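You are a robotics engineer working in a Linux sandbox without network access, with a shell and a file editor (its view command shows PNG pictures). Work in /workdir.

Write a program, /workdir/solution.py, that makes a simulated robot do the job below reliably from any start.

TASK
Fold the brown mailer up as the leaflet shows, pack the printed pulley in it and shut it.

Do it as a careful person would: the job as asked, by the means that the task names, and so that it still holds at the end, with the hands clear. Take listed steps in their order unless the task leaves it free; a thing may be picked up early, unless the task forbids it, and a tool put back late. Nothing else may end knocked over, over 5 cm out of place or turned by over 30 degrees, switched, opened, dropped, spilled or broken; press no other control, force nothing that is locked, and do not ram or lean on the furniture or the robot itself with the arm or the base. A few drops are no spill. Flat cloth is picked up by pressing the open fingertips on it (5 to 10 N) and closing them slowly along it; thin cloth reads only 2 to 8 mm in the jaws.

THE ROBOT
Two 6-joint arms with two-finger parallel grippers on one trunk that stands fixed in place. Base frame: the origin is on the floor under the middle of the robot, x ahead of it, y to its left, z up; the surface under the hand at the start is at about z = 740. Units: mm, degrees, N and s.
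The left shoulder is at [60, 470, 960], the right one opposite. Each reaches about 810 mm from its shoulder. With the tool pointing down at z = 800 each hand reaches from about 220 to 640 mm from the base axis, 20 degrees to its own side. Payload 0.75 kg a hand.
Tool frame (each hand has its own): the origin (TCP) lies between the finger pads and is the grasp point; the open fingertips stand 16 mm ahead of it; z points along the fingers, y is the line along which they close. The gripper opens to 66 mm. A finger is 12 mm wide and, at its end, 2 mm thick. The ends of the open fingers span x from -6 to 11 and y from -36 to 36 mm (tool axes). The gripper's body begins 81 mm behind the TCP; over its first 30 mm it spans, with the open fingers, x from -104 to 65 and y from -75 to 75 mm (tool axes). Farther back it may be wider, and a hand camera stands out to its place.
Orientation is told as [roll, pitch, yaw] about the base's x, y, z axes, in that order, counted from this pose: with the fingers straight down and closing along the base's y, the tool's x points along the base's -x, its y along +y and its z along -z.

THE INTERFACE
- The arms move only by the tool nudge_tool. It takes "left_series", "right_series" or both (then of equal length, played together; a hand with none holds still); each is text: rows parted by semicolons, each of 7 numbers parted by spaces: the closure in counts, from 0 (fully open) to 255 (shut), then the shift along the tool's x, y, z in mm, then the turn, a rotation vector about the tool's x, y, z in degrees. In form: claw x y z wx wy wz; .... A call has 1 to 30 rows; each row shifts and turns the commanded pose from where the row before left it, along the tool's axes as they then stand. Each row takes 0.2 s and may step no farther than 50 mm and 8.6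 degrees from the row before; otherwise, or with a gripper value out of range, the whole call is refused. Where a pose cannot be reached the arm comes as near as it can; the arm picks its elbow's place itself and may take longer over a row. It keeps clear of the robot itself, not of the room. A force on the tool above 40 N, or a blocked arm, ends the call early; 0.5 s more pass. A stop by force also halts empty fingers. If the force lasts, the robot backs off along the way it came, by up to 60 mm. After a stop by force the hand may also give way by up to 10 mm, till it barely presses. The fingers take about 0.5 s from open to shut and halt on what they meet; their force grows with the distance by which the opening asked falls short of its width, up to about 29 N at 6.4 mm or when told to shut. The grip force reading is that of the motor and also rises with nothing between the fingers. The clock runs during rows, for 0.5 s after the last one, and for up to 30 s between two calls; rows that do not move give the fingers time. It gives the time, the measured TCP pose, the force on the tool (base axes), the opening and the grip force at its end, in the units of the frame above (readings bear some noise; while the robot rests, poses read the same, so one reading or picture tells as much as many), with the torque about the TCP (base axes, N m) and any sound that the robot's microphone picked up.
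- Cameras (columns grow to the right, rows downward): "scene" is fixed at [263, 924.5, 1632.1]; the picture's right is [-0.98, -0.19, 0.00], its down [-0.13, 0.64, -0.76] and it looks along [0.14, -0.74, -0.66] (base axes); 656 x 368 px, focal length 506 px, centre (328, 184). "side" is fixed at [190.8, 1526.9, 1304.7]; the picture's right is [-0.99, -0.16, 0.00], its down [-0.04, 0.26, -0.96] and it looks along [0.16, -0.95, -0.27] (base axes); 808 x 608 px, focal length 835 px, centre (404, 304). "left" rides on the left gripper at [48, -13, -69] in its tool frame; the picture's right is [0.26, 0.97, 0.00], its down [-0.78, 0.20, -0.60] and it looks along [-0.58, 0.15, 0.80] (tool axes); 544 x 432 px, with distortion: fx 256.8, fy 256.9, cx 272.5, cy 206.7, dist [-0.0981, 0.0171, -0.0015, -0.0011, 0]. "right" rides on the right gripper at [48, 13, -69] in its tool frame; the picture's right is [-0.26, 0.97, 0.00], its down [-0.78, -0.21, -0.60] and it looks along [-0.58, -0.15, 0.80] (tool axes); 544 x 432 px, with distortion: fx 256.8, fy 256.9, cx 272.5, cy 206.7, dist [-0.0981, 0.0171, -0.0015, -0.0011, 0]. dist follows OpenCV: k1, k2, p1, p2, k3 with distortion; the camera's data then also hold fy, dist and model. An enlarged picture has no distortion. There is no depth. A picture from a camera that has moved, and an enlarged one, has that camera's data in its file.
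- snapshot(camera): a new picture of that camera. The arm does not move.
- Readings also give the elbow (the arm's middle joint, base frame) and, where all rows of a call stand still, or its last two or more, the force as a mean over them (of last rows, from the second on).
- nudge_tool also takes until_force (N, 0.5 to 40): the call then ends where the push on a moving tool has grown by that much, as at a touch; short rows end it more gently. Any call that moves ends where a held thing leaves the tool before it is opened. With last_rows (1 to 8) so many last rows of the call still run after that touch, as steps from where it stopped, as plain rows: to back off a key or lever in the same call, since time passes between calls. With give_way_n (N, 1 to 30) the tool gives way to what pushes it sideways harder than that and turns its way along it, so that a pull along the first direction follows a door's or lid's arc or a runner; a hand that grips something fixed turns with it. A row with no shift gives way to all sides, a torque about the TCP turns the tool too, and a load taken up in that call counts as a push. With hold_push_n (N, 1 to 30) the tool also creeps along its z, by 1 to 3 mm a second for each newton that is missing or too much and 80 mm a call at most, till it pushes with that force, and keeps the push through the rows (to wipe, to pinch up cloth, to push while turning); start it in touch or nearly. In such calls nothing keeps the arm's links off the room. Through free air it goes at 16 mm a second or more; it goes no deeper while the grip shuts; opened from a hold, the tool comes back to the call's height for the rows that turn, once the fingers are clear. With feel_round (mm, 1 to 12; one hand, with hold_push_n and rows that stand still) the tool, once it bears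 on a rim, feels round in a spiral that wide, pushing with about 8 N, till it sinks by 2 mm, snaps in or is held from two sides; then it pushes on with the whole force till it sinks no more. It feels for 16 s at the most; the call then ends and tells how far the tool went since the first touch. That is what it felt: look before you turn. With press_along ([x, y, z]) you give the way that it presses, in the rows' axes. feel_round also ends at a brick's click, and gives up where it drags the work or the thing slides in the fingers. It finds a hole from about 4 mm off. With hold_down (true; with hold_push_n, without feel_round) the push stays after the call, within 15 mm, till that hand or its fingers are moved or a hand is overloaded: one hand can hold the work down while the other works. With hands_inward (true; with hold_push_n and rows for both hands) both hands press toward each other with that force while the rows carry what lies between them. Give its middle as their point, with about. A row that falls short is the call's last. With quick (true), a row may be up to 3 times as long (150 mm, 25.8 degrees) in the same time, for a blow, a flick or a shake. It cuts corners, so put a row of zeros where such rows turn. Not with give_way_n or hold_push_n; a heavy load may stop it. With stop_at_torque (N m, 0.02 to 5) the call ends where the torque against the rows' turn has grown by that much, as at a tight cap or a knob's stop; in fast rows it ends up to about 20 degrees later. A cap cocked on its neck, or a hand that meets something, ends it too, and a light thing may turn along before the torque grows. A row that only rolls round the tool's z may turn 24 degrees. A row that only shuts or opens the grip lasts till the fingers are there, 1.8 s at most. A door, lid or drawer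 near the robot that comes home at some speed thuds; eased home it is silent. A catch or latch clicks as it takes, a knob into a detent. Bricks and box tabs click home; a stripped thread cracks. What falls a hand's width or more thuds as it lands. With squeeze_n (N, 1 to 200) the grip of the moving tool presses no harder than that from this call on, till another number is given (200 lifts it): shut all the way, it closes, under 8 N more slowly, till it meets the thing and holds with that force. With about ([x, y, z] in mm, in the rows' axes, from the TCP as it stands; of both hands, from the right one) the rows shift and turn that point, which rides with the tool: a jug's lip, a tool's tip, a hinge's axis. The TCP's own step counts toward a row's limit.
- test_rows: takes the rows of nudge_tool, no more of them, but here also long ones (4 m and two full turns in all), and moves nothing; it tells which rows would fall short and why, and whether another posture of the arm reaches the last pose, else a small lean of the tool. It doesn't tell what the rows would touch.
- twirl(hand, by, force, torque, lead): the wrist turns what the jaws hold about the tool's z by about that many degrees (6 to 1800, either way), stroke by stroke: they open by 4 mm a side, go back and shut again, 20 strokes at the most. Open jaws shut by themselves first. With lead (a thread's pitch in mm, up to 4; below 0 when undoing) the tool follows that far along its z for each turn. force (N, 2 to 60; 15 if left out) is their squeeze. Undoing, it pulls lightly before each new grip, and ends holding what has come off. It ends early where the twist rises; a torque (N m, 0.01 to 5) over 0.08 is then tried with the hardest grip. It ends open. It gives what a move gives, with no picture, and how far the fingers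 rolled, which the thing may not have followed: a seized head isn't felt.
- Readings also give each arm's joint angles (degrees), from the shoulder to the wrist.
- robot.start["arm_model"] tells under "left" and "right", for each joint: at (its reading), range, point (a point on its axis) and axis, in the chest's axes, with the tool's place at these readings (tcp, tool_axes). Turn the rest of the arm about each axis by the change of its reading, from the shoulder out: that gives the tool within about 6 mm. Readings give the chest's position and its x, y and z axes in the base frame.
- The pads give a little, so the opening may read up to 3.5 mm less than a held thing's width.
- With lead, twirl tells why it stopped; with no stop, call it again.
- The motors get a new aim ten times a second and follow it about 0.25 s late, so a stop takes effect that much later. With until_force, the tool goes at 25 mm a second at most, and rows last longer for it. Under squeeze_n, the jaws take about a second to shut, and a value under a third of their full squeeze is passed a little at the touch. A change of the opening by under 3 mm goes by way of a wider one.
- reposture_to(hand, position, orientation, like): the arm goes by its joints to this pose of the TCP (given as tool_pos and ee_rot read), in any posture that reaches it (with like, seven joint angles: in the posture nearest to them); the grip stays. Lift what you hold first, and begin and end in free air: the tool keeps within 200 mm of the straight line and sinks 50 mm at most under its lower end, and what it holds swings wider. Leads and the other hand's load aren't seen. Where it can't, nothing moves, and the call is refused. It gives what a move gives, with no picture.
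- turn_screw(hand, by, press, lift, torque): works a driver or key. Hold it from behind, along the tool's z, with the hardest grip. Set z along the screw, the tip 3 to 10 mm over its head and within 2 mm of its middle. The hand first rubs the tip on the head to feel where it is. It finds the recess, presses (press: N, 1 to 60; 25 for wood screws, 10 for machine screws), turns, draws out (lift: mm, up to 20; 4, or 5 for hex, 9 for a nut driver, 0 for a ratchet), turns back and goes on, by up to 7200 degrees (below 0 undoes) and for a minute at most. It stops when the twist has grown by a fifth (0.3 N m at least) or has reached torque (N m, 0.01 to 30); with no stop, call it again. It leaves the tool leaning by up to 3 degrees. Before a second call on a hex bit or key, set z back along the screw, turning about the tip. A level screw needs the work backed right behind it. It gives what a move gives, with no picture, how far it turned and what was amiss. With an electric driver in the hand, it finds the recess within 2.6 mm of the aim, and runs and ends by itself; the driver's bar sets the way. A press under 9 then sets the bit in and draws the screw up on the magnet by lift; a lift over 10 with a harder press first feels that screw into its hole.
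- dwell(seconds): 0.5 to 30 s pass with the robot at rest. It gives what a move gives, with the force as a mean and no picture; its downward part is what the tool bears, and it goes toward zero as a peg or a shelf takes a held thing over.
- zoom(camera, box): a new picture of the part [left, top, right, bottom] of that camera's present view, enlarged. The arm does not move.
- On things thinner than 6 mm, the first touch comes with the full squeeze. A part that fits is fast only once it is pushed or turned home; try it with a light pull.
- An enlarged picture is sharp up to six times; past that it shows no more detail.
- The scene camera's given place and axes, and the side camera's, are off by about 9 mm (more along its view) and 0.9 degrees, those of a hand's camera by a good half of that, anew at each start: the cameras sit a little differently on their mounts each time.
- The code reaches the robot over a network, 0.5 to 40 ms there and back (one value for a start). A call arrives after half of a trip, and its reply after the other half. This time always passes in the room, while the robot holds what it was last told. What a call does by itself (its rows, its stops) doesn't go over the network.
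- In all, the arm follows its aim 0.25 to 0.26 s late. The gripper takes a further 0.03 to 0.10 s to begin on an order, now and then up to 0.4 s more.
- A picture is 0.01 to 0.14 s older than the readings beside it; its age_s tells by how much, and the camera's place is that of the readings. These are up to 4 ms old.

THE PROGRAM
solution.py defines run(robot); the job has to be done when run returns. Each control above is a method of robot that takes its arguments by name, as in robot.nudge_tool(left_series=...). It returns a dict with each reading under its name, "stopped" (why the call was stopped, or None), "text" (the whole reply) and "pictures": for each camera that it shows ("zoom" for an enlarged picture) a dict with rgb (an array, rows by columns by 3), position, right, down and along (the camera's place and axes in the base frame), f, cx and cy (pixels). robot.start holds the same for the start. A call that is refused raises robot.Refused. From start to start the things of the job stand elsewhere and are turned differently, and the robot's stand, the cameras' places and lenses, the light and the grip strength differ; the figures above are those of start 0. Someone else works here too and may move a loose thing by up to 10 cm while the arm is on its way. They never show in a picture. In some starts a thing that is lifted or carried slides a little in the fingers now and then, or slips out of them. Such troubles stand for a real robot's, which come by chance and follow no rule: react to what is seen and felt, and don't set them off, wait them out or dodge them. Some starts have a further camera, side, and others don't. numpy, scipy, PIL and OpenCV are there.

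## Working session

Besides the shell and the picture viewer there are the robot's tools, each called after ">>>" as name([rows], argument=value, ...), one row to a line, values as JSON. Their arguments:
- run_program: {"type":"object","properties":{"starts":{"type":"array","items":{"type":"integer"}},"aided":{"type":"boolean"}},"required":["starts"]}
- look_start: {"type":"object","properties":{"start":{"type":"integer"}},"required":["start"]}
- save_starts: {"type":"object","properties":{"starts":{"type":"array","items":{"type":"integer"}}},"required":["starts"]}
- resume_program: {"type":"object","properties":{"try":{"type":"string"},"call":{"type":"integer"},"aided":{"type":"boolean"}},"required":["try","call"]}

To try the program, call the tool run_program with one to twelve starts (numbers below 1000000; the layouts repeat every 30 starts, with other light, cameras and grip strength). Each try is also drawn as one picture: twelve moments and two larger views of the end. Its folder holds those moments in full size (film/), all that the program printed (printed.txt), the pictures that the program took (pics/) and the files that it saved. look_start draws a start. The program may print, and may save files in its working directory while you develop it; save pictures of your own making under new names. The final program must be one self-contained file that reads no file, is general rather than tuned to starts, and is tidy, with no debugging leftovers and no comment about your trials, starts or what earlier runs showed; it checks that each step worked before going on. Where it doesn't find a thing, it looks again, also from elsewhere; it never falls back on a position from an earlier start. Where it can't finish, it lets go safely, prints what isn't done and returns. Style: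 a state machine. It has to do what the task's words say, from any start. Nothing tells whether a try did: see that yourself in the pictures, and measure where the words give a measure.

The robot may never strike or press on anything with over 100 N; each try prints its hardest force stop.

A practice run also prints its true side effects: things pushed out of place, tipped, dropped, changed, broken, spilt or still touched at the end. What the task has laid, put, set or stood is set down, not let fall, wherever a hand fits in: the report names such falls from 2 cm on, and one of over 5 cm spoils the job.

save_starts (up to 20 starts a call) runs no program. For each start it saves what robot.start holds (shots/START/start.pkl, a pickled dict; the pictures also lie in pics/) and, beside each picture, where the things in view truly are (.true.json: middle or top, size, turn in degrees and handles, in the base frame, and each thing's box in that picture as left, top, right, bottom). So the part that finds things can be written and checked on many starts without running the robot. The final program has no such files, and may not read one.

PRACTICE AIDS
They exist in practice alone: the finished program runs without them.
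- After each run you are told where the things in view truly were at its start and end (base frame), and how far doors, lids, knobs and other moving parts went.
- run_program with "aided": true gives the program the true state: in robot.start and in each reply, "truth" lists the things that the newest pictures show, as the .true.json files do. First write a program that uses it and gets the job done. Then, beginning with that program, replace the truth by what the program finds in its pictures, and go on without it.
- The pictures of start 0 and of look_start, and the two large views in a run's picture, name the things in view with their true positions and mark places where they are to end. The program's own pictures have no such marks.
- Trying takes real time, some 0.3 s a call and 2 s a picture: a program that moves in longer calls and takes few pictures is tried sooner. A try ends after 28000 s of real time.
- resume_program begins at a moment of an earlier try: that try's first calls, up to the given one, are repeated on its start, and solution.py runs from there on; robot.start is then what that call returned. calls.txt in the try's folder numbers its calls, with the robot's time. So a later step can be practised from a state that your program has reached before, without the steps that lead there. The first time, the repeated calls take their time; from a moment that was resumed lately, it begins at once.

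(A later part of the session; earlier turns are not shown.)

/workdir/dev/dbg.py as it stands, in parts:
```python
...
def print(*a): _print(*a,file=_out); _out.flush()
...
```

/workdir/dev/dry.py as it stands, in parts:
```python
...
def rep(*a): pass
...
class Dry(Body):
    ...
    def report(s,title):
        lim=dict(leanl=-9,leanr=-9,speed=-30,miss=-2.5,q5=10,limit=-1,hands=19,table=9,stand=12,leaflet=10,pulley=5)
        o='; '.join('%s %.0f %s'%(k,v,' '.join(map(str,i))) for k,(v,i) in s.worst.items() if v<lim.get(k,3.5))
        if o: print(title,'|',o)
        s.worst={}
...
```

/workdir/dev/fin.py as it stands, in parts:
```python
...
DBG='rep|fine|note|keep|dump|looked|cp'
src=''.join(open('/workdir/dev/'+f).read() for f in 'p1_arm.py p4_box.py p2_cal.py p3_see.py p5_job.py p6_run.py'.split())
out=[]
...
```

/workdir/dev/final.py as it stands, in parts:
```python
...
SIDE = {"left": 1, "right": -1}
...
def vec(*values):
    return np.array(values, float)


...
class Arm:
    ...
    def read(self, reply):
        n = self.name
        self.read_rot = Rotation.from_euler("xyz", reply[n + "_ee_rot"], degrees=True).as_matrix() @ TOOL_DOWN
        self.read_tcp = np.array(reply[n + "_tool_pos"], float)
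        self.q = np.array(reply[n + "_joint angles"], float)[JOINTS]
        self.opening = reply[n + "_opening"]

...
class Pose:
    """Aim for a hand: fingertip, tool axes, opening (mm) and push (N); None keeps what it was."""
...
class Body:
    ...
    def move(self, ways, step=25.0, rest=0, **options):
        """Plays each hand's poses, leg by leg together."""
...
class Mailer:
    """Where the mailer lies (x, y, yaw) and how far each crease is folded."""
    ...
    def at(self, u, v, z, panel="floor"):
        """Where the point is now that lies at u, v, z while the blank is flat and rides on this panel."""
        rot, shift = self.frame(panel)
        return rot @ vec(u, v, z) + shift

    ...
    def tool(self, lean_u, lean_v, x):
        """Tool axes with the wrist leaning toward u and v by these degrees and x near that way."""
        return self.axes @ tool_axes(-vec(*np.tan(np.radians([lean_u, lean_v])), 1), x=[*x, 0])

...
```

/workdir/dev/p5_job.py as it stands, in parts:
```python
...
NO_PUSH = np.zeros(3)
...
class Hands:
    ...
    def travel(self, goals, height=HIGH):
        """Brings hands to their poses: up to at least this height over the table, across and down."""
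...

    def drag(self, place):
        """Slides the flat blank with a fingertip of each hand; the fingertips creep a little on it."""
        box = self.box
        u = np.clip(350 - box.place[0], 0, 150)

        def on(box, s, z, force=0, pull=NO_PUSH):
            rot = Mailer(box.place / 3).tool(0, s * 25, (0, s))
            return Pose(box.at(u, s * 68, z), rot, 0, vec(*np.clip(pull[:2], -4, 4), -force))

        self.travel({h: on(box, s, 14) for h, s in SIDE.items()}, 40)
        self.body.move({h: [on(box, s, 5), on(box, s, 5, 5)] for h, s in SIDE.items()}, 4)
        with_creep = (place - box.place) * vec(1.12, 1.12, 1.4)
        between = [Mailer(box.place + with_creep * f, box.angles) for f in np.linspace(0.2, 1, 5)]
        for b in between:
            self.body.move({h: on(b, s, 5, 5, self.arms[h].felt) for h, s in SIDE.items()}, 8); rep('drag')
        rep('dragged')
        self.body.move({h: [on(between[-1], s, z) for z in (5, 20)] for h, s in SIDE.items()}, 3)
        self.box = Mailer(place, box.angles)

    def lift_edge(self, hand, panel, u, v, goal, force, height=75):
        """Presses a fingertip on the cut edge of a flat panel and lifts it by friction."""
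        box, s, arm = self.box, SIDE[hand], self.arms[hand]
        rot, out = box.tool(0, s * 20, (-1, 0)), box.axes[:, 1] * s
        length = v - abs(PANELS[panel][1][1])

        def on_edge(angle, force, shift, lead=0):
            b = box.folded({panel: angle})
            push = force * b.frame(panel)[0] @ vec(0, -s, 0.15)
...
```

```bash
cd /workdir/dev; cat p6_run.py; cat dbg.py
```

```text
# ---------------------------------------------------------------- the state machine

# Hand poses for learning the arms' errors: ahead, aside and above the blank (mm); lean, pitch, yaw.
CALIBRATION_POSES = ((0, 110, 180, 15, 0, 0), (60, 100, 110, 35, 15, 50), (-20, 110, 80, 10, -10, 90),
                     (0, 70, 60, 45, 0, 70), (60, 100, 50, 25, 15, 0), (-10, 120, 60, 15, 10, -50),
                     (40, 100, 70, 20, 0, 170))
TRIES_PER_STEP, TROUBLES_IN_ALL = 6, 25


class Job(Hands):
    """Each state is a method that returns the next one; run goes from state to state."""

    def __init__(self, robot):
        super().__init__(Body(robot))
        self.robot = robot
        self.fixed = [camera for camera in ("scene", "side") if camera in robot.start["pictures"]]
        self.places = self.pulley = self.step = None
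        self.views, self.groups, self.doubts = [], [], []
        self.tries, self.done = Counter(), set()

    def run(self, state):
        troubles = 0
        while state:
            try:
                state = state()
            except (Trouble, ValueError, self.robot.Refused) as trouble:
                print("Trouble:", trouble)
                troubles += 1
                state = None if state == self.give_up else self.recover if troubles < TROUBLES_IN_ALL else self.give_up

    # ---- seeing

    def snap(self, camera):
        """A new view; that of a hand camera has the place where the camera really is."""
        view = View(self.robot.snapshot(camera=camera)["pictures"][camera])
        if camera in HANDS:
            arm = self.arms[camera]
            if arm.mount_share < 0.85 and self.box is None:
                nominal = arm.read_rot.T @ (view.pos - arm.read_tcp), arm.read_rot.T @ view.rot
                mount, share = fit_mount(nominal, view, arm.opening); note('mount', share)
                if share >= arm.mount_share:
                    arm.mount, arm.mount_share = mount, share
            view.hand, view.q = camera, arm.q.copy()
            view.pos, view.rot = arm.camera_pose(arm.q)
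        keep(self, camera, view)
        return view

    def calibration_poses(self):
        middle = vec(np.clip(self.box.place[0], 330, 380), np.clip(self.box.place[1], -70, 40), TABLE_Z)
        return [{h: Pose(middle + vec(u, s * v, z),
                         turn([-s * lean, 0, 0]) @ turn([0, -pitch, 0]) @ turn([0, 0, -s * yaw]) @ TOOL_DOWN, 66)
                 for h, s in SIDE.items()} for u, v, z, lean, pitch, yaw in CALIBRATION_POSES]

    def look_poses(self, u=0, v=0):
        box = Mailer(min(self.places, key=lambda place: abs(place[1] - self.box.place[1])))
        return {h: Pose(box.at(u - 55, v + s * 165, HIGH), box.tool(-2, s * 15, (-0.4, s * 0.9)), 66)
                for h, s in SIDE.items()}

    def calibrate(self, poses):
        """Learns the errors of the arms' readings from how the hand cameras see the flat blank."""
        place, sightings = self.box.place.copy(), []
        groups, known = self.groups + [(place, sightings)], {h: self.arms[h].errors for h in HANDS}
        for goals in poses:
            self.travel(goals, 0)
            for view in map(self.snap, HANDS):
                self.views.append(view)
                match = match_outline(view, place) if self.groups or len(sightings) > 3 else None
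                match = match or match_outline(view, find_blank(view, place[2] + np.arange(-12, 13, 3))[0])
                if match:
                    sightings.append((view, match))
            misfit = fit_arm_errors(self.arms, groups) if sightings else np.inf; note('cal', place.round(1).tolist(), round(misfit, 2))
            if misfit > 1.3:
                break
        if misfit > 1.3 or len(sightings) < 1.4 * len(poses):
            for hand in HANDS:
                self.arms[hand].learn(known[hand])
            raise Trouble("the views of the mailer do not agree")
        self.box = Mailer(place)

    def search_pulley(self):
        """Looks for the pulley with the fixed cameras, then with the hands from several places."""
        for x, y in ((0, 0), (430, 270), (330, 300), (440, 130), (280, 150)):
            if x:
                self.travel(self.overview_poses(x, 0, y))
            for camera in HANDS if x else self.fixed:
                seen = find_pulley(self.snap(camera))
                if seen is not None:
                    return seen
        raise Trouble("the pulley is not to be seen")

    @staticmethod
    def overview_poses(x, y, apart):
        return {h: Pose(vec(x, y + s * apart, TABLE_Z + 260), turn([-s * 12, 0, 0]) @ TOOL_DOWN, 66)
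                for h, s in SIDE.items()}

    # ---- steps that need the cameras or leave no mark on the mailer

    def learn_work_place(self):
        self.calibrate([self.calibration_poses()[3], self.look_poses()])
        self.done.add("learnt")

    def straighten_walls(self, hand):
        self.right_walls(hand)
        self.done.add("straight")

    def fetch_pulley(self):
        """Closes in on the pulley, looking again on the way, and packs it."""
        pulley, self.pulley = self.pulley, None
        if pulley is None:
            pulley = self.search_pulley()
        hand = "left" if self.box.local(pulley)[1] > -30 else "right"
        for distance in (120, 50, 50, 50):
            self.travel({hand: self.before_pulley(hand, pulley, distance)}, 0)
            seen = find_pulley(self.snap(hand)); note('pulley', seen)
            if seen is None:
                break
            moved, pulley = np.linalg.norm(seen - pulley), seen
            if distance == 50 and moved < 6:
                return self.pack(hand, pulley)
        raise Trouble("the pulley is not where it was")

    def is_rolled(self, hand):
        """Whether this side wall is seen to stand rolled in; if its tabs did not click, after a second try."""
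        outer, top, inner = (self.box.angles[hand + part] for part in (" outer", " top", " inner"))
        if hand in self.latched:
            return outer > 80 and top + inner > 140
        return outer > 85 and top + inner > 165 and self.tries["roll the %s side" % hand] > 1

    def locked_creases(self):
        """The creases that the rolled side walls keep at right angles."""
        return [h + part for h in filter(self.is_rolled, HANDS)
                for part in (" front ear", " back ear", " outer", " top", " inner")]

    def steps_left(self):
        """The steps that are not done yet, in order: name, the creases they fold, method, arguments."""
        a, done = self.box.angles, self.done
        closer = closer_hand(self.places[0])
        rolled = {h: self.is_rolled(h) for h in HANDS}
        closing = self.tries["shut the lid"] > 0 and a["lid"] > 25
        winged = {h: a[h + " wing"] > 84 or closing for h in HANDS}
        work = self.places[1] if winged[closer] else self.places[0]
        lead, off = leading_hand(work), np.linalg.norm((self.box.place - work) * vec(1, 0.7, 3))
        leeway = 9 + 2 * self.tries["move the mailer within reach"] if a["front"] < 8 else 36
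        pressed = "lid" in self.latched or self.tries["shut the lid"] > 1
        shut = a["lid"] + a["back"] > 173 and a["flap"] > 75 and pressed
        steps = [
            (off < leeway or closing, "move the mailer within reach", [], self.move_mailer, work),
            ("learnt" in done, "look the mailer over", [], self.learn_work_place),
            (a["front"] > 13, "raise the front wall", ["front", lead + " front ear"], self.raise_front, lead),
            (a["front"] > 70, "fold the front wall", ["front"], self.fold_front, lead),
            (a["back"] > 70, "fold the back wall", ["back", "lid", "floor", lead + " back ear"],
             self.fold_back, closer, lead)]
        for h in HANDS[::-1]:
            ears = [h + " back ear", h + " front ear"]
            steps += [(min(map(a.get, ears)) > EAR_IN or rolled[h], "fold the %s ears" % h, ears, self.fold_ears, h)]
        steps += [("straight" in done or any(rolled.values()), "straighten the walls", [], self.straighten_walls, lead)]
        steps += [(rolled[h], "roll the %s side" % h, [h + " outer", h + " top", h + " inner"],
                   self.fold_side, h) for h in HANDS]
        steps += [(winged[h], "fold the %s wing" % h, [h + " wing"], self.fold_wing, h)
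                  for h in (closer, OTHER[closer])]
        steps += [("packed" in done, "pack the pulley", [], self.fetch_pulley),
                  (a["flap"] > 40, "fold the flap", ["flap"], self.fold_flap, lead),
                  (shut, "shut the lid", ["lid", "flap"], self.tuck_in, lead)]
        return [step for finished, *step in steps if not finished]

    # ---- states

    def begin(self):
        """Brings both hands high over the table."""
        for hand in HANDS:
            self.body.reposture(hand, vec(330, SIDE[hand] * 230, 980), TOOL_DOWN)
        return self.look if self.places else self.survey

    def survey(self):
        """Finds the flat blank."""
        for x, y in ((330, -20), (400, -120), (400, 80)):
            self.travel(self.overview_poses(x, y, 130))
            self.views = [self.snap(camera) for camera in self.fixed + list(HANDS)]
            place, score = max((find_blank(view, range(-180, 180, 6)) for view in self.views), key=lambda f: f[1])
            if score > 0.55:
                self.box = Mailer(place)
                return self.plan
        raise Trouble("the flat mailer is not to be seen")

    def plan(self):
        """Learns the arms' errors and picks the place on the table to work at."""
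        self.calibrate(self.calibration_poses())
        close = [view for view in self.views if view.hand]
        for view in close:
            view.pos, view.rot = self.arms[view.hand].camera_pose(view.q)
        self.pulley = next((p for p in map(find_pulley, close + self.views) if p is not None), None)
        if self.pulley is None:
            self.pulley = self.search_pulley()
        room = room_on_table(close, self.box.place); dump('room', room)
        first = first_work_place(room, self.pulley)
        self.places = [first, last_work_place(room, first)]; note('work', self.places, self.pulley)
        return self.choose

    def choose(self):
        """Picks the first step that is not done, or ends the job."""
        left = self.steps_left()
        if not left:
            print("The mailer is folded and shut, with the pulley in it.")
            return None
        name, self.doubts, *self.step = left[0]
        self.tries[name] += 1; note('STEP', name)
        return self.act if self.tries[name] <= TRIES_PER_STEP else self.give_up

    def act(self):
        method, *arguments = self.step
        method(*arguments)
        return self.look

    def look(self):
        """Sees where the mailer lies now, how it is folded and whether the pulley is in it."""
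        views = []
        for u, v in ((0, 0), (-25, 50), (-25, -50)):
            self.travel(self.look_poses(u, v))
            views = views[-2:] + [self.snap(hand) for hand in HANDS]
            box, share = find_mailer(views, self.box, self.doubts, self.locked_creases()); looked(self, box, share)
            as_expected = all(abs(box.angles[name] - self.box.angles[name]) < 20 for name in self.doubts)
            if share > 0.8 and (as_expected or len(views) > 2):
                break
        else:
            raise Trouble("the mailer is not to be seen")
        self.box = box
        self.box = box.folded({"floor": 0, **dict.fromkeys(self.locked_creases(), 90)})
        if box.angles["lid"] < 25:
            places = [box.local(p) for p in map(find_pulley, views) if p is not None]
            packed = any(abs(u) < 40 and abs(v) < 70 for u, v, _ in places)
            self.done = self.done | {"packed"} if packed else self.done - {"packed"}
        cp()
        return self.choose

    def recover(self):
        self.let_go()
        return self.begin

    def give_up(self):
        print("Not done:", ", ".join(step[0] for step in self.steps_left()) if self.places else "all of the job")
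        self.let_go()


def run(robot):
    job = Job(robot)
    job.run(job.begin)

import pickle, base64, time
np.set_printoptions(suppress=True,linewidth=200,formatter={'float_kind':lambda x:'%.0f'%x if abs(x)>3 else '%.1f'%x})
AB={'front wall':'F','back wall':'B','lid':'lid','tuck flap':'flap','left front ear':'lfe','right front ear':'rfe','left back ear':'lbe','right back ear':'rbe','left outer wall':'lo','left wall top':'lt','left inner wall':'li','right outer wall':'ro','right wall top':'rt','right inner wall':'ri','left lid wing':'lw','right lid wing':'rw'}
_out=open('out.txt','w')
_print=print; QUIET=False
def print(*a): _print(*a,file=_out); _out.flush()
SHOWN={}
def angles_of(T):
    A={k:T['brown mailer '+k]['now'] for k in AB if 'brown mailer '+k in T}; m=T.get('brown mailer')
    for wall,e in (('front',-1),('back',1)):
        for sd in ('left','right'):
            t=T.get('brown mailer %s %s ear'%(sd,wall))
            if t and m and wall+' wall' not in A:
                d=turn([0,0,-m['yaw']-90])@np.array(t['axis'])*e*SIDE[sd]; A[wall+' wall']=np.degrees(np.arctan2(d[2],e*d[0]))
    return A
class Spy:
    def __init__(s,robot,n=0): s._r=robot; s.start=robot.start; s.Refused=robot.Refused; s.n=n; s.log=[]; s.last=robot.start
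    def __getattr__(s,name):
        def f(**k):
            r=getattr(s._r,name)(**k); s.n+=1; s.last=r; s.log.append((s.n,name,k,dict(r)))
            for key in r:
                if 'sound' in key or 'hear' in key or 'short' in key or 'reach' in key: print('  #',s.n,key,r[key])
            for l in r['text'].split('\n'):
                if any(w in l for w in ('click','thud')): print('  #',s.n,l[:200])
            return r
        return f
    def truth(s):
        T={t['name']:t for t in s.last.get('truth',[])}; m=T.get('brown mailer')
        o='' if not m else 'box %d,%d,%d t%d '%(*m['centre'][:2],m['yaw']+90,m['tilt'])
        if o==SHOWN.get('o'): o=''
        else: SHOWN['o']=o
        A=angles_of(T)
        return o+' '.join('%s=%.0f'%(AB[k],a) for k,a in A.items() if abs(a-SHOWN.get(k,0))>1.5 and not SHOWN.update({k:a}))
        return o+' '.join('%s=%g'%(a,T['brown mailer '+k]['now']) for k,a in AB.items() if 'brown mailer '+k in T and abs(T['brown mailer '+k]['now'])>0.4)
    def zoom_at(s,cam,p,size):
        c=s.cams[cam]; d=np.array(p)-c['position']; z=d@c['along']
        x=c['cx']+c['f']*(d@c['right'])/z; y=c['cy']+c['f']*(d@c['down'])/z; H,W=c['shape'][:2]
        h=min(H/2,c['f']*size/z/2); w=h*W/H; x=np.clip(x,w,W-w); y=np.clip(y,h,H-h)
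        return s.zoom(camera=cam,box=[int(x-w),int(y-h),int(x+w),int(y+h)])
def note(*a): print(*a)
def cp(name=None):
    if J.box is None: return
    pickle.dump(dict(n=spy.n,cams=spy.cams,arms={h:a.__dict__ for h,a in body.arms.items()},place=J.box.place,angles=J.box.angles,off=OFF,
        job={k:v for k,v in J.__dict__.items() if k not in('body','arms','box','robot','groups','views','step')}),open('cp_%s.pkl'%(name or spy.n),'wb'))
OFF=np.zeros(3); KEPT=[]; LOOKS=[]
def state_key(r): return tuple(np.ravel([[p['position'],100*np.array(p['along'])] for p in r['pictures'].values()])[:6].tolist())
def setup(robot):
    global body,spy,S,L,R,J,OFF
    S=pickle.loads(base64.b64decode(STATE)) if 'STATE' in globals() else None
    if 'STATES' in globals(): S=pickle.loads(base64.b64decode(STATES[min(STATES,key=lambda c:np.abs(np.array(c)-state_key(robot.start)).sum())]))
    spy=Spy(robot,S['n'] if S else 0)
    if S is None:
        spy.cams={k:{**{a:b for a,b in c.items() if a!='rgb'},'shape':c['rgb'].shape} for k,c in robot.start['pictures'].items()}
        J=Job(spy); body=J.body
    else:
        body=Body.__new__(Body); body.clicks=0; body.robot=spy; body.reply=robot.start; body.arms={}; spy.cams=S['cams']; OFF=S['off']
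        for h,d in S['arms'].items(): a=Arm.__new__(Arm); a.__dict__.update(d); body.arms[h]=a
        J=Job.__new__(Job); Hands.__init__(J,body); J.__dict__.update(S['job'],robot=spy,groups=[],views=[],box=Mailer(S['place'],S['angles']))
    L,R=body.arms['left'],body.arms['right']
def loc(p): return J.box.axes.T@(p-J.box.at(0,0,0))
def rep(t='',h=None):
    print('  ',t,'#%d'%spy.n,*['%s %s lag %s'%(k[0].upper(),loc(a.pose[0]),J.box.axes.T@(a.aim[0]-a.pose[0])) for k,a in body.arms.items() if h in(None,k)],spy.truth())
def fine(t,h):
    T={t['name']:t for t in spy.last.get('truth',[])}; a=body.arms[h]
    print('  ',t,'#%d'%spy.n,loc(a.pose[0]),'o',a.opening,'Fz %.0f'%spy.last[h+'_wrist_force'][2],[T.get('brown mailer %s %s'%(h,k),{}).get('now') for k in('outer wall','wall top','inner wall')],T.get('brown mailer',{}).get('centre'))
def dump(name,x): pickle.dump(x,open(name+'.pkl','wb'))
def keep(job,cam,v): KEPT.append(dict(n=spy.n,cam=cam,q=v.q,pos=v.pos,rot=v.rot))
def true_box(k=3):
    T={t['name']:t for e in spy.log[-k:] for t in e[3].get('truth',[])}; m=T.get('brown mailer')
    if not m: return None
    A={k.replace(' wall top',' top').replace(' wall','').replace('lid wing','wing').replace('tuck ',''):a for k,a in angles_of(T).items()}
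    return vec(*m['centre'][:2],m['yaw']+90),A,m['tilt']
SHORT={k.replace(' wall top',' top').replace(' wall','').replace('lid wing','wing').replace('tuck ',''):v for k,v in AB.items()}
def show(place,A): return '(%.1f %.1f %.1f) '%tuple(place)+' '.join('%s=%.0f'%(v,A[k]) for k,v in SHORT.items() if abs(A.get(k,0))>1.5)
LASTA={}
def looked(job,box,share):
    global OFF
    t=true_box(); o=''
    if t:
        if 'learnt' in job.done and box.angles['front']<8: OFF=(box.place-t[0])*vec(1,1,0)
        o='| err %s '%(box.place-t[0]-OFF)+' '.join('%s=%.0f!%.0f'%(SHORT[k],box.angles[k],a) for k,a in t[1].items() if abs(a-box.angles[k])>(4 if k in('front','back','lid','flap') else 20))
    LOOKS.append(dict(n=spy.n,prior=(job.box.place,job.box.angles),true=t or (box.place,box.angles,0),off=OFF,doubts=job.doubts))
    print('LOOK #%d %.2f (%.0f %.0f %.0f)'%(spy.n,share,*box.place),' '.join('%s=%.0f'%(v,box.angles[k]) for k,v in SHORT.items() if k in job.doubts or abs(box.angles[k]-LASTA.get(k,0))>9),o); LASTA.update(box.angles)
def pic(size=330,z=50):
    if J.box:
        for c in J.fixed: spy.zoom_at(c,J.box.at(0,0,z),size)
def run(robot):
    setup(robot)
    try: exp()
    except Exception:
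        import traceback; print('FAIL',traceback.format_exc()[-430:])
    finally: pic(250); dump('log',spy.log); dump('views',(KEPT,LOOKS)); cp("end")
```

```bash
cd /workdir/dev; python3 fin.py /workdir/solution.py; cat t.py; cat dry.py; cat op.py op2.py; cat ../q.sh; sed -n '/^def room_on_table/,$p' p3_see.py
```

```text
unused top set()
unused attrs set()
unused methods set()
1627 lines
from dry import *
import dry
WORLDS={7:dict(leaflet=(561,-530,-123),pulley=(533,20)),8:dict(leaflet=(700,-400,-120),pulley=(593,118))}
if len(sys.argv)>2: WORLD.update(WORLDS.get(int(sys.argv[2]),{}))
only=sys.argv[3] if len(sys.argv)>3 else ''
real=Dry.nudge_tool
def skip(s,**k):
    for h,Q in s.queue.items():
        if Q: a=s.arms[h]; a.q,_,a.claw=Q[-1]; a.opening=max(5.5,66*(1-a.claw/255))
    s.queue={h:[] for h in HANDS}; s.clicks=2; return {'stopped':None}
for place in eval(sys.argv[1]):
    b,J=new(place); print('#####',place)
    while (st:=J.steps_left()):
        name,_,f,*args=st[0]; on=re.search(only,name); Dry.nudge_tool=real if on else skip
        if 'pulley' in name:
            p=vec(*WORLD['pulley'],744)
            if on: J.travel({'left':J.before_pulley('left',p,120)},0); J.travel({'left':J.before_pulley('left',p,50)},0); J.pack('left',p)
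            J.done.add('packed')
        else: J.tries[name]+=1; f(*args)
        b.worst={k:v for k,v in b.worst.items() if on and not('>' in k and v[1][0] in('tip','finger') and not v[1][1].startswith('tr@'))}
        b.report(name); J.travel(J.look_poses()); b.report(' look')
import pickle,sys,inspect
from scipy.spatial import cKDTree
for f in ('p1_arm','p4_box','p2_cal','p3_see','p5_job','p6_run'): exec(compile(open('/workdir/dev/%s.py'%f).read(),f,'exec'))
np.set_printoptions(suppress=True,linewidth=200,precision=0)
START=pickle.load(open('/workdir/shots/1/start.pkl','rb'))
LOW=[]; WORLD=dict(leaflet=(722,0,-90),pulley=(520,290))
def rep(*a): pass
def cp(*a): pass
def pic(*a,**k): pass
def fine(*a): pass
def note(*a): pass
def boxpts(x,y,s,d=10):
    g=[np.linspace(a,b,max(2,int((b-a)/d)+1)) for a,b in (x,y,s)]; P=np.stack(np.meshgrid(*g,indexing='ij'),-1); m=np.ones(P.shape[:3],bool); m[1:-1,1:-1,1:-1]=False
    P=P[m]; P[:,2]=15.5-P[:,2]; return P
PARTS={'rail':boxpts((-30,20),(-75,75),(97,125)),'cam':boxpts((20,65),(-22,22),(82,105)),'body':boxpts((-28,28),(-32,32),(97,225)),'mount':boxpts((-104,-20),(-25,25),(105,170))}
def fingers(o):
    P=[]
    for s in list(range(0,30,3))+list(range(30,98,8)):
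        f=min(s/70,1)
        for x in np.linspace(-1-25*f,9+14*f,3 if s<20 else 5):
            for y in (7*f,2+29*f):
                for k in(-1,1): P.append((x,k*(o/2+y),15.5-s))
    return np.array(P)
def handpts(a):
    tip,R=a.pose; o=66*(1-a.claw/255); F=fingers(o); d={'tip':F[F[:,2]>5],'finger':F[F[:,2]<=5],**PARTS}
    d={k:(P-TIP)@R.T+tip for k,P in d.items()}
    pts=a.chain(a.q)[2]; ax=unit(pts[4]-pts[2]); e1=unit(cross(ax,UP)); e2=cross(ax,e1)
    d['arm']=np.array([pts[4]-ax*t+28*(e1*cosd(w)+e2*sind(w)) for t in range(-20,200,20) for w in range(0,360,45)])
    return np.vstack(list(d.values())),np.concatenate([[k]*len(P) for k,P in d.items()])
def panel_dist(box,name,P):
    R,t=box.frame(name); L=(P-t)@R; poly=np.array(PANELS[name][3],float); A=poly; B=np.roll(poly,-1,0); D=B-A
    w=L[:,None,:2]-A; f=np.clip((w*D).sum(2)/(D*D).sum(1),0,1); d=np.linalg.norm(w-f[...,None]*D,axis=2).min(1)
    ins=(((A[:,1]>L[:,1:2])!=(B[:,1]>L[:,1:2]))&(w[...,0]<w[...,1]*D[:,0]/np.where(D[:,1]==0,1,D[:,1]))).sum(1)%2==1
    return np.hypot(np.where(ins,0,d),np.maximum(abs(L[:,2]-MID)-MID,0))
class Dry(Body):
    def __init__(s):
        s.start=START; super().__init__(s); s.queue={h:[] for h in HANDS}; s.worst={}; s.rows=0; s.calls=0; s.job=None; s.skip=()
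        for h,a in s.arms.items():
            def wrap(a=a,f=a.row_to):
                def g(tip,rot,claw,push):
                    r=f(tip,rot,claw,push); s.queue[a.name].append((a.aim_q.copy(),tip,claw)); return r
                return g
            a.row_to=wrap()
            def wrap2(a=a,f=a.within_reach):
                def g(tip,rot):
                    r=f(tip,rot)
                    if tip[2]<950: s.note('lean'+a.name[0],-np.linalg.norm(turn_of(r@rot.T)),([f.lineno for f in inspect.stack(0) if f.filename=='p5_job' and f.function not in('go','press','follow','travel')][:1] if r is not rot else 0,))
                    return r
                return g
            a.within_reach=wrap2()
    def take(s,r): s.reply=r
    def dwell(s,**k): return {'stopped':None}
    def snapshot(s,**k): pass
    def note(s,key,val,info):
        if key not in s.worst or val<s.worst[key][0]: s.worst[key]=(val,info)
    def nudge_tool(s,**k):
        fr=[f for f in inspect.stack(0) if f.filename in('p5_job','p6_run') and f.function not in('go','press','follow')]; where='%s:%d'%(fr[0].function,fr[0].lineno) if fr else '-'
        if fr and fr[0].function=='travel' and len(fr)>1: where='tr@%s:%d'%(fr[1].function,fr[1].lineno)
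        s.calls+=1
        for i in range(max(map(len,s.queue.values()))):
            s.rows+=1
            for h,Q in s.queue.items():
                if i<len(Q):
                    a=s.arms[h]; q,tip,a.claw=Q[i]; s.note('speed',-abs(q-a.q).max(),(h[0],where)); a.q=q; a.opening=max(47 if 'pack' in where else 5.5,66*(1-a.claw/255))
                    s.note('miss',-np.linalg.norm(a.pose[0]-tip),(h[0],where)); s.note('q5',abs(q[4]),(h[0],where))
                    m=np.minimum(q-a.limits[:,0],a.limits[:,1]-q); s.note('limit',m.min(),(h[0],int(m.argmin())+1,where))
            H={h:handpts(a) for h,a in s.arms.items()}
            d,j=cKDTree(H['left'][0]).query(H['right'][0]); i0=d.argmin(); s.note('hands',d[i0],(H['left'][1][j[i0]],H['right'][1][i0],where))
            for h,(P,N) in H.items():
                pass
                far=(N!='tip')&(N!='finger'); z=np.where(far,P[:,2]-740,99); s.note('table',z.min(),(h[0],N[z.argmin()],where))
                d=np.hypot(np.maximum(P[:,0]-180,0),np.maximum(abs(P[:,2]-803)-30,0)); s.note('stand',d.min(),(h[0],N[d.argmin()],where))
                Q=(P-vec(*WORLD['leaflet'][:2],740))@turn([0,0,WORLD['leaflet'][2]+90]); d=np.maximum(np.maximum(abs(Q[:,1])-210,(-96.5+Q[:,2]*.5-Q[:,0])*.9),Q[:,2]-265); s.note('leaflet',d.min(),(h[0],N[d.argmin()],where))
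                if 'pack' not in where and 'packed' not in s.job.done:
                    Q=P-vec(*WORLD['pulley'],740); r=np.hypot(Q[:,0],Q[:,1]); d=np.minimum(np.maximum(r-24,Q[:,2]-28),np.maximum(r-75,Q[:,2]-10)); s.note('pulley',d.min(),(h[0],N[d.argmin()],where))
                for n in PANELS:
                    if n in s.skip or abs(s.job.box.frame(n)[0][2,2])>.999 and s.job.box.frame(n)[1][2]<741: continue
                    d=panel_dist(s.job.box,n,P); s.note(h[0].upper()+'>'+n,d.min(),(N[d.argmin()],where))
        s.queue={h:[] for h in HANDS}; s.clicks=2
        return {'stopped':None}
    def report(s,title):
        lim=dict(leanl=-9,leanr=-9,speed=-30,miss=-2.5,q5=10,limit=-1,hands=19,table=9,stand=12,leaflet=10,pulley=5)
        o='; '.join('%s %.0f %s'%(k,v,' '.join(map(str,i))) for k,(v,i) in s.worst.items() if v<lim.get(k,3.5))
        if o: print(title,'|',o)
        s.worst={}
def new(place,**ang):
    b=Dry(); J=Job.__new__(Job); Hands.__init__(J,b); J.box=Mailer(place).folded({k.replace('_',' '):v for k,v in ang.items()}); b.job=J; J.places=[vec(*place),vec(*place) if abs(place[1])<50 else vec(364,50*np.sign(place[1]),5*np.sign(place[1]))]; J.done={'learnt'}; J.tries=Counter()
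    J.travel(J.look_poses()); b.worst={}; b.rows=0
    return b,J
import pickle,sys,glob,re
for d in sorted(sum([glob.glob('/workdir/runs/%s*'%a) for a in sys.argv[1:]],[])):
    t=open(d+'/out.txt').read(); m=re.search(r'STEP shut the lid.*?f\[.*?#(\d+).*?shut #(\d+)',t,re.S)
    if not m: continue
    log=pickle.load(open(d+'/log.pkl','rb')); h='left' if re.search(r'shut the lid\n.*rim #\d+ R',t) else 'right'
    print(d[-10:],' '.join(('%.0f/%.0f'%(r[h+'_opening'],r[h+'_finger_force'])+('!' if r['stopped'] else '')) if name[0]=='n' else '-' for n,name,k,r in log if int(m[1])<=n<=int(m[2])))
import pickle,sys,glob,re
for d in sorted(sum([glob.glob('/workdir/runs/%s*'%a) for a in sys.argv[1:]],[])):
    t=open(d+'/out.txt').read(); m=re.search(r'STEP shut the lid.*?f\[.*?#(\d+).*?shut #(\d+)',t,re.S)
    if not m: continue
    log=pickle.load(open(d+'/log.pkl','rb')); h='left' if re.search(r'shut the lid\n.*rim #\d+ R',t) else 'right'; o=[]; x0=None
    for n,name,k,r in log:
        if int(m[1])<=n<=int(m[2])-6:
            T={t['name']:t for t in r.get('truth',[])}; g=lambda k:T.get('brown mailer '+k,{}).get('now',-1); x=T.get('brown mailer',{}).get('centre',[0])[0]; x0=x0 or x
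            o.append('%s%.0f,%.0f'%('' if name[0]=='n' else '~',g('lid'),g('tuck flap'))+('(o%.0f)'%r[h+'_opening'] if abs(r[h+'_opening']-47.8)>1.3 else '')+('[%d]'%(x-x0) if abs(x-x0)>2 else '')+('!' if r['stopped'] else ''))
    print(d[-8:],' '.join(o))
# usage: q.sh RUNPREFIX
cd /workdir
for d in runs/$1_*; do echo "${d#runs/}: stops $(grep -c ^STOP $d/out.txt) pinches $(grep -c ' half #' $d/out.txt) edges $(grep -c ' released #' $d/out.txt) looks $(grep -c ^LOOK $d/out.txt) |" $(grep ^STEP $d/out.txt | cut -c6- | sort | uniq -c | awk '$1>1') "|" $(grep -E '^(FAIL|Not done|Trouble|.*Error)' $d/out.txt | cut -c1-100) $(grep -c '^The mailer' $d/out.txt); done
def room_on_table(views, place):
    """For each cell of the table grid, how far (mm) it lies inside the free part of the table."""
    free = panel_at((TABLE_GRID - Mailer(place).at(0, 0, 0)) @ turn([0, 0, place[2]])) >= 0
    for view in views:
        bare = (np.abs(view.tint) < 0.17) & (view.robot == 0) & (view.green < 0.1)
        free |= from_above(view, cv2.erode(bare.astype(np.uint8), np.ones((2, 2)))) > 0.9
    free = cv2.morphologyEx(free.astype(np.uint8), cv2.MORPH_CLOSE, np.ones((5, 5)))
    return GRID * (cv2.distanceTransform(free, cv2.DIST_L2, 5) - cv2.distanceTransform(1 - free, cv2.DIST_L2, 5))


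def lack_of_room(room, points, margin=0):
    return np.maximum(margin - sample(room, (points - TABLE_GRID[0, 0, :2])[..., ::-1] / GRID), 0)


def leading_hand(place):
    """The hand that comes at the front of a mailer in this place more easily."""
    return "left" if place[2] < place[1] / 20 else "right"


def closer_hand(place):
    return "left" if place[1] > 0 else "right"


def first_work_place(room, pulley):
    """The place where both arms reach the flat blank best and neither it nor the hands meet other things."""
    far_edge, near_edge = EDGE_POINT[EDGE_POINT[:, 0] > 60, :2], EDGE_POINT[EDGE_POINT[:, 0] <= 60, :2]
    pressed = np.array(mirrored([(-30, 155), (76, 141)]))
    low_hands = np.array(mirrored([(-85, 255), (0, 262), (95, 255), (150, 220)]))
    high_hands = np.array(mirrored([(205, 200), (175, 250), (130, 300)]))
    cameras = np.array(mirrored([(-85, 285), (-10, 325), (95, 285)]))
    spots = np.stack(np.meshgrid(np.arange(340, 421, 4), np.arange(-200, 201, 5)), -1).reshape(-1, 1, 2)
    x, y = spots[:, 0].T
    found = []
    for yaw in range(-17, 18, 2):
        axes = turn([0, 0, yaw])[:2, :2].T
        s = np.array([SIDE[leading_hand((0, across, yaw))] for across in y])
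        awkward = [(x - 364) / 14, (y + 20) / 45, (s * yaw + 5) / 5, (1 - s) / 2,
                   np.minimum(s * y + 30, 0) / 12, np.maximum(350 + 3 * s * yaw - x, 0) / 5]
        cost = np.square(awkward).sum(0)
        for points, margin, weight in ((far_edge, 6, 0.7), (near_edge, 6, 0.05), (pressed, 10, 0.5)):
            cost += weight * lack_of_room(room, spots + points @ axes, margin).max(1)
        off_tray = np.linalg.norm(spots + high_hands @ axes - pulley[:2], axis=2) > 100
        cost += 0.1 * (np.minimum(lack_of_room(room, spots + high_hands @ axes), 40) * off_tray).sum(1)
        cost += 0.1 * np.minimum(lack_of_room(room, spots + low_hands @ axes), 30).sum(1)
        cost += 0.15 * np.maximum(50 - np.linalg.norm(spots + cameras @ axes - pulley[:2], axis=2), 0).sum(1)
        found.append((cost.min(), vec(*spots[cost.argmin(), 0], yaw)))
    return min(found, key=lambda f: f[0])[1]


def last_work_place(room, first):
    """The place nearest the middle between the arms to which the box can slide once its walls are up."""
    s = SIDE[closer_hand(first)]
    axes = turn([0, 0, 5 * s])[:2, :2].T
    on_table = np.array([(68, 100), (68, 0), (68, -100), (-40, s * 100), (-54, -s * 58)]) @ axes
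    way = np.linspace(first[:2], vec(364, 20 * s), 30)
    free = np.cumsum(lack_of_room(room, way[:, None] + on_table).max(1)) == 0
    return vec(*way[max(free.sum() - 1, 0)], 5 * s)
```

```bash
cd /workdir; cat runs/060_start1020/out.txt | cut -c1-200 | head -70; ls runs | tail -30
```

```text
mount 0.9545454545454546
mount 0.9848484848484849
match left 158 164
match right 179 186
cal [391.7, -22.9, -20.6] 0.39
match left 149 157
match right 180 185
cal [391.5, -23.8, -20.3] 0.39
match left 173 189
match right 135 151
cal [392.4, -24.5, -20.1] 0.41
match left 147 154
match right 120 122
cal [393.1, -24.5, -20.1] 0.44
match left 110 121
match right 115 125
cal [391.3, -24.4, -19.9] 0.54
match left 73 83
match right 79 97
cal [390.6, -24.3, -19.9] 0.57
match left 131 134
match right 125 141
cal [391.1, -24.2, -20.0] 0.59
work [array([364, -20, -5]), array([364, -20, -5])] [548 295 744]
STEP move the mailer within reach
   drag #32 L [-7 69 6] lag [-4 -2.6 -1.1] R [-1.3 -69 6] lag [0.3 0.4 -0.7] 
   drag #33 L [-17 70 6] lag [-5 -5 -0.9] R [-2.6 -69 5] lag [0.4 -0.3 -0.1] 
   drag #34 L [-31 66 6] lag [-1.9 -3 -1.1] R [-2.1 -69 5] lag [-1.3 -0.8 -0.3] 
   drag #35 L [-42 60 7] lag [-1.6 0.6 -1.5] R [-2.4 -69 6] lag [-2.2 -0.5 -0.8] 
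   drag #36 L [-54 55 7] lag [-0.4 2.2 -1.6] R [-4 -70 5] lag [-1.9 0.3 0.2] 
   dragged #36 L [-54 55 7] lag [-0.4 2.2 -1.6] R [-4 -70 5] lag [-1.9 0.3 0.2] 
LOOK #40 1.00 (384 -22 -15)  
STEP move the mailer within reach
   drag #43 L [-4 70 6] lag [-4 -2.5 -0.9] R [1.6 -68 5] lag [-2.7 -0.6 -0.2] 
   drag #44 L [-15 70 6] lag [-1.0 -4 -0.8] R [-0.3 -69 5] lag [-1.8 0.1 -0.1] 
   drag #45 L [-21 68 6] lag [-2.2 -3 -1.2] R [-1.4 -70 5] lag [-1.8 -0.0 -0.1] 
   drag #46 L [-29 64 7] lag [-2.2 -0.4 -1.8] R [-2.6 -71 5] lag [-1.6 1.3 -0.1] 
   drag #47 L [-40 61 7] lag [0.7 1.1 -1.5] R [-5 -71 6] lag [-0.5 0.8 -0.5] 
   dragged #47 L [-40 61 7] lag [0.7 1.1 -1.5] R [-5 -71 6] lag [-0.5 0.8 -0.5] 
LOOK #51 1.00 (375 -21 -12)  
STEP move the mailer within reach
   drag #54 L [-3 68 6] lag [-1.5 0.0 -0.9] R [2.9 -69 5] lag [-2.9 0.5 -0.2] 
   drag #55 L [-6 70 6] lag [-4 -2.5 -0.6] R [2.2 -67 6] lag [-2.2 -0.8 -0.9] 
   drag #56 L [-10 70 6] lag [-4 -3 -1.0] R [1.0 -68 5] lag [-1.1 -0.0 0.1] 
   drag #57 L [-16 69 6] lag [-3 -2.4 -1.4] R [0.0 -69 5] lag [-0.2 0.5 0.2] 
   drag #58 L [-23 67 6] lag [-0.8 -0.7 -1.3] R [-1.6 -68 5] lag [1.3 0.5 -0.4] 
   dragged #58 L [-23 67 6] lag [-0.8 -0.7 -1.3] R [-1.6 -68 5] lag [1.3 0.5 -0.4] 
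LOOK #62 1.00 (370 -21 -11)  
STEP move the mailer within reach
   drag #65 L [-2.4 68 6] lag [-0.8 -0.4 -0.5] R [1.0 -68 5] lag [-0.5 -0.3 -0.5] 
   drag #66 L [-4 70 5] lag [-2.2 -2.0 -0.5] R [0.4 -67 5] lag [0.7 -0.6 -0.1] 
   drag #67 L [-7 70 7] lag [-2.5 -2.1 -1.6] R [1.0 -67 5] lag [0.8 -0.4 -0.4] 
   drag #68 L [-10 70 6] lag [-2.5 -2.2 -0.9] R [0.5 -67 5] lag [1.8 -0.2 0.2] 
   drag #69 L [-14 67 6] lag [-1.3 -0.2 -1.4] R [0.9 -67 5] lag [1.9 -0.1 -0.3] 
   dragged #69 L [-14 67 6] lag [-1.3 -0.2 -1.4] R [0.9 -67 5] lag [1.9 -0.1 -0.3] 
LOOK #73 1.00 (370 -20 -10)  
STEP look the mailer over
match left 144 153
match right 131 133
cal [370.1, -20.6, -9.8] 0.32
match left 208 216
match right 232 243
cal [370.6, -19.0, -10.2] 0.34
LOOK #82 1.00 (371 -19 -10)  
STEP move the mailer within reach
Not done: raise the front wall, fold the front wall, fold the back wall, fold the right ears, fold the left ears, straighten the walls, roll the left side, roll the right side, fold the right wing, fo
055_start70
056_start47
057_start47
058_start60
058_start63
058_start64
058_start65
058_start66
058_start72
058_start75
058_start76
058_start77
058_start97
060_start1020
060_start123433
060_start302
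060_start4240
060_start50011
060_start60018
060_start734409
060_start777019
060_start888881
060_start9014
061_start50011
062_start50011
063_start50011
064_start50011
065_start50011
066_start50011
067_start50011
```

```bash
cd /workdir; for d in runs/05[0-9]_* runs/060_*; do [ -f $d/out.txt ] && grep -q '^work' $d/out.txt && echo $(( ${d##*start} % 30 )) $(grep -B1 '^work' $d/out.txt | sed 's/array//g' | tr '\n' ' '); done | sort -n -u -k1,1; cat dev/ed.py
```

```text
0 cal [391.9, -24.1, -20.3] 0.68 work [([364, -20, -5]), ([364, -20, -5])] [549 293 744]
1 cal [395.9, 17.1, -5.2] 0.6 work [([364, -20, -5]), ([364, -20, -5])] [568 307 744]
2 cal [371.5, 34.5, -11.7] 0.59 work [([364, -20, -5]), ([364, -20, -5])] [521 292 744]
3 cal [393.9, -86.9, -4.3] 0.6 work [([368, -20, -5]), ([364, -20, -5])] [689 235 744]
4 cal [389.3, 29.6, 21.7] 0.65 work [([364, -20, -5]), ([364, -20, -5])] [437 299 744]
5 cal [285.5, 42.6, 4.3] 0.62 work [([360, -20, -5]), ([364, -20, -5])] [508 319 744]
6 cal [351.2, 70.2, -32.3] 0.58 work [([364, -20, -5]), ([364, -20, -5])] [524 297 744]
7 cal [301.2, -136.9, -26.3] 0.7 work [([356, -175, -3.0]), ([364, -25, -5])] [536 21 744]
8 cal [367.4, -91.0, -50.0] 0.53 work [([372, -40, -9]), ([364, -20, -5])] [592 120 744]
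9 cal [328.9, 1.0, -0.0] 0.66 work [([364, -20, -5]), ([364, -20, -5])] [510 355 744]
10 cal [306.0, 40.8, 3.3] 0.63 work [([360, -35, -3.0]), ([364, -20, -5])] [503 282 744]
11 cal [283.9, 22.4, -23.9] 0.55 work [([364, -20, -5]), ([364, -20, -5])] [494 325 744]
12 cal [350.2, 67.2, 8.8] 0.64 work [([364, -20, -5]), ([364, -20, -5])] [443 297 744]
13 cal [365.1, -36.3, -1.5] 0.51 work [([364, -20, -5]), ([364, -20, -5])] [446 317 744]
14 cal [258.8, -11.6, -2.5] 0.93 work [([364, -20, -5]), ([364, -20, -5])] [459 315 744]
15 cal [258.7, 40.4, 14.6] 0.69 work [([352, -20, -5]), ([364, -20, -5])] [499 314 744]
16 cal [358.4, 66.5, 8.4] 0.6 work [([364, -20, -5]), ([364, -20, -5])] [348 343 744]
17 cal [353.0, -59.6, -13.2] 0.61 work [([364, -30, -7]), ([364, -20, -5])] [492 293 744]
18 cal [298.2, -5.5, -15.5] 0.63 work [([364, -35, -5]), ([364, -20, -5])] [293 305 744]
19 cal [363.9, -57.9, 2.5] 0.67 work [([364, -20, -5]), ([364, -20, -5])] [627 277 744]
def sub(f,*pairs):
    s=open(f).read()
    for a,b in zip(pairs[::2],pairs[1::2]):
        assert s.count(a)==1,(f,a,s.count(a)); s=s.replace(a,b)
    open(f,'w').write(s)
```

```bash
cd /workdir/dev; python3 - <<'EOF'
from ed import sub
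s=open('p5_job.py').read()
a=s.index('    def drag(self, place):'); b=s.index('    def lift_edge(')
new='''    def drag(self, place):
        """Slides the flat blank with shut fingertips in the notches between its back ears and its wings."""
        box = self.box

        def in_notch(box, s, out, z, force=0, pull=NO_PUSH):
            tip = box.at(111 + out / 3, s * (97 + out), z)
            return Pose(tip, box.tool(0, s * 20, (-1, 0)), 0, vec(*np.clip(pull[:2], -4, 4), -force))

        self.travel({h: in_notch(box, s, 20, 14) for h, s in SIDE.items()}, 40)
        self.body.move({h: [in_notch(box, s, 20, 0, force) for force in (0, 3)] for h, s in SIDE.items()}, 4)
        for f in np.linspace(0, 1, 6):
            self.box = Mailer(box.place + (place - box.place) * f, box.angles)
            self.body.move({h: in_notch(self.box, s, 0, 0, 3, self.arms[h].felt) for h, s in SIDE.items()}, 6); rep('drag')
        self.body.move({h: [in_notch(self.box, s, *p) for p in ((0, 0), (8, 2), (12, 20))] for h, s in SIDE.items()}, 4)

'''
open('p5_job.py','w').write(s[:a]+new+s[b:])
EOF
cat > t5.py <<'EOF'
from dry import *
import dry
C=[(0,(392,-24,-20),(364,-20,-5),(549,293)),(3,(394,-87,-4),(368,-20,-5),(689,235)),(4,(389,30,22),(364,-20,-5),(437,299)),(6,(351,70,-32),(364,-20,-5),(524,297)),(7,(301,-137,-26),(356,-175,-3),(536,21)),(8,(367,-91,-50),(372,-40,-9),(592,120)),(11,(284,22,-24),(364,-20,-5),(494,325)),(12,(350,67,9),(364,-20,-5),(443,297)),(15,(259,40,15),(352,-20,-5),(499,314)),(16,(358,66,8),(364,-20,-5),(348,343)),(99,(420,70,35),(364,-20,-5),(500,343)),(99,(420,-100,-35),(364,-20,-5),(500,343)),(99,(360,100,55),(364,40,9),(500,443))]
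W={7:(561,-530,-123),8:(700,-400,-120)}
for n,a,b_,p in C:
    WORLD.update(leaflet=W.get(n,(722,0,-90)),pulley=p)
    b,J=new(b_); J.box=Mailer(a); J.drag(vec(*b_)); print(n,{k:round(float(v[0])) for k,v in b.worst.items()}); b.report('  ')
EOF
python3 t5.py
```

```text
0 {'leanl': -13, 'leanr': 0, 'speed': -10, 'miss': 0, 'q5': 31, 'limit': 6, 'hands': 119, 'table': 52, 'stand': 163, 'leaflet': 31, 'pulley': 55}
   | leanl -13 [98]
3 {'leanr': 0, 'leanl': -8, 'speed': -5, 'miss': 0, 'q5': 41, 'limit': 6, 'hands': 119, 'table': 55, 'stand': 165, 'leaflet': 46, 'pulley': 80}
4 {'leanr': -15, 'leanl': 0, 'speed': -11, 'miss': 0, 'q5': 29, 'limit': 6, 'hands': 119, 'table': 50, 'stand': 163, 'leaflet': 34, 'pulley': 16}
   | leanr -15 [101]
6 {'leanl': -1, 'leanr': 0, 'speed': -13, 'miss': 0, 'q5': 23, 'limit': 7, 'hands': 119, 'table': 65, 'stand': 127, 'leaflet': 33, 'pulley': 55}
7 {'leanl': -24, 'leanr': 0, 'speed': -12, 'miss': 0, 'q5': 15, 'limit': 5, 'hands': 138, 'table': 33, 'stand': 96, 'leaflet': 37, 'pulley': 12}
   | leanl -24 [101]
8 {'leanl': -76, 'leanr': 0, 'speed': -45, 'miss': -36, 'q5': 5, 'limit': 0, 'hands': 113, 'table': -32, 'stand': 76, 'leaflet': 133, 'pulley': 15}
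   | leanl -76 [97]; speed -45 l drag:101; miss -36 l drag:98; q5 5 r drag:98; table -32 l cam drag:101
11 {'leanl': 0, 'leanr': 0, 'speed': -8, 'miss': 0, 'q5': 17, 'limit': 15, 'hands': 119, 'table': 65, 'stand': 85, 'leaflet': 65, 'pulley': 69}
12 {'leanl': 0, 'leanr': 0, 'speed': -10, 'miss': 0, 'q5': 34, 'limit': 7, 'hands': 119, 'table': 65, 'stand': 163, 'leaflet': 63, 'pulley': 6}
15 {'leanr': 0, 'leanl': 0, 'speed': -9, 'miss': 0, 'q5': 18, 'limit': 17, 'hands': 119, 'table': 65, 'stand': 88, 'leaflet': 76, 'pulley': 55}
16 {'leanl': 0, 'leanr': 0, 'speed': -10, 'miss': 0, 'q5': 35, 'limit': 6, 'hands': 119, 'table': 65, 'stand': 163, 'leaflet': 58, 'pulley': 52}
99 {'leanr': -61, 'leanl': 0, 'speed': -28, 'miss': 0, 'q5': 8, 'limit': 2, 'hands': 119, 'table': -22, 'stand': 163, 'leaflet': 36, 'pulley': 20}
   | leanr -61 [98]; q5 8 r drag:101; table -22 r cam drag:98
99 {'leanl': -72, 'leanr': 0, 'speed': -41, 'miss': -56, 'q5': 7, 'limit': 0, 'hands': 119, 'table': -24, 'stand': 159, 'leaflet': 49, 'pulley': 83}
   | leanl -72 [97]; speed -41 l tr@drag:97; miss -56 l drag:98; q5 7 l tr@drag:97; table -24 l cam drag:101
99 {'leanr': -76, 'leanl': 0, 'speed': -40, 'miss': -71, 'q5': 1, 'limit': 0, 'hands': 100, 'table': -23, 'stand': 50, 'leaflet': 57, 'pulley': 80}
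   | leanr -76 [98]; speed -40 r tr@drag:97; miss -71 r drag:98; q5 1 l drag:98; table -23 r cam drag:101
```

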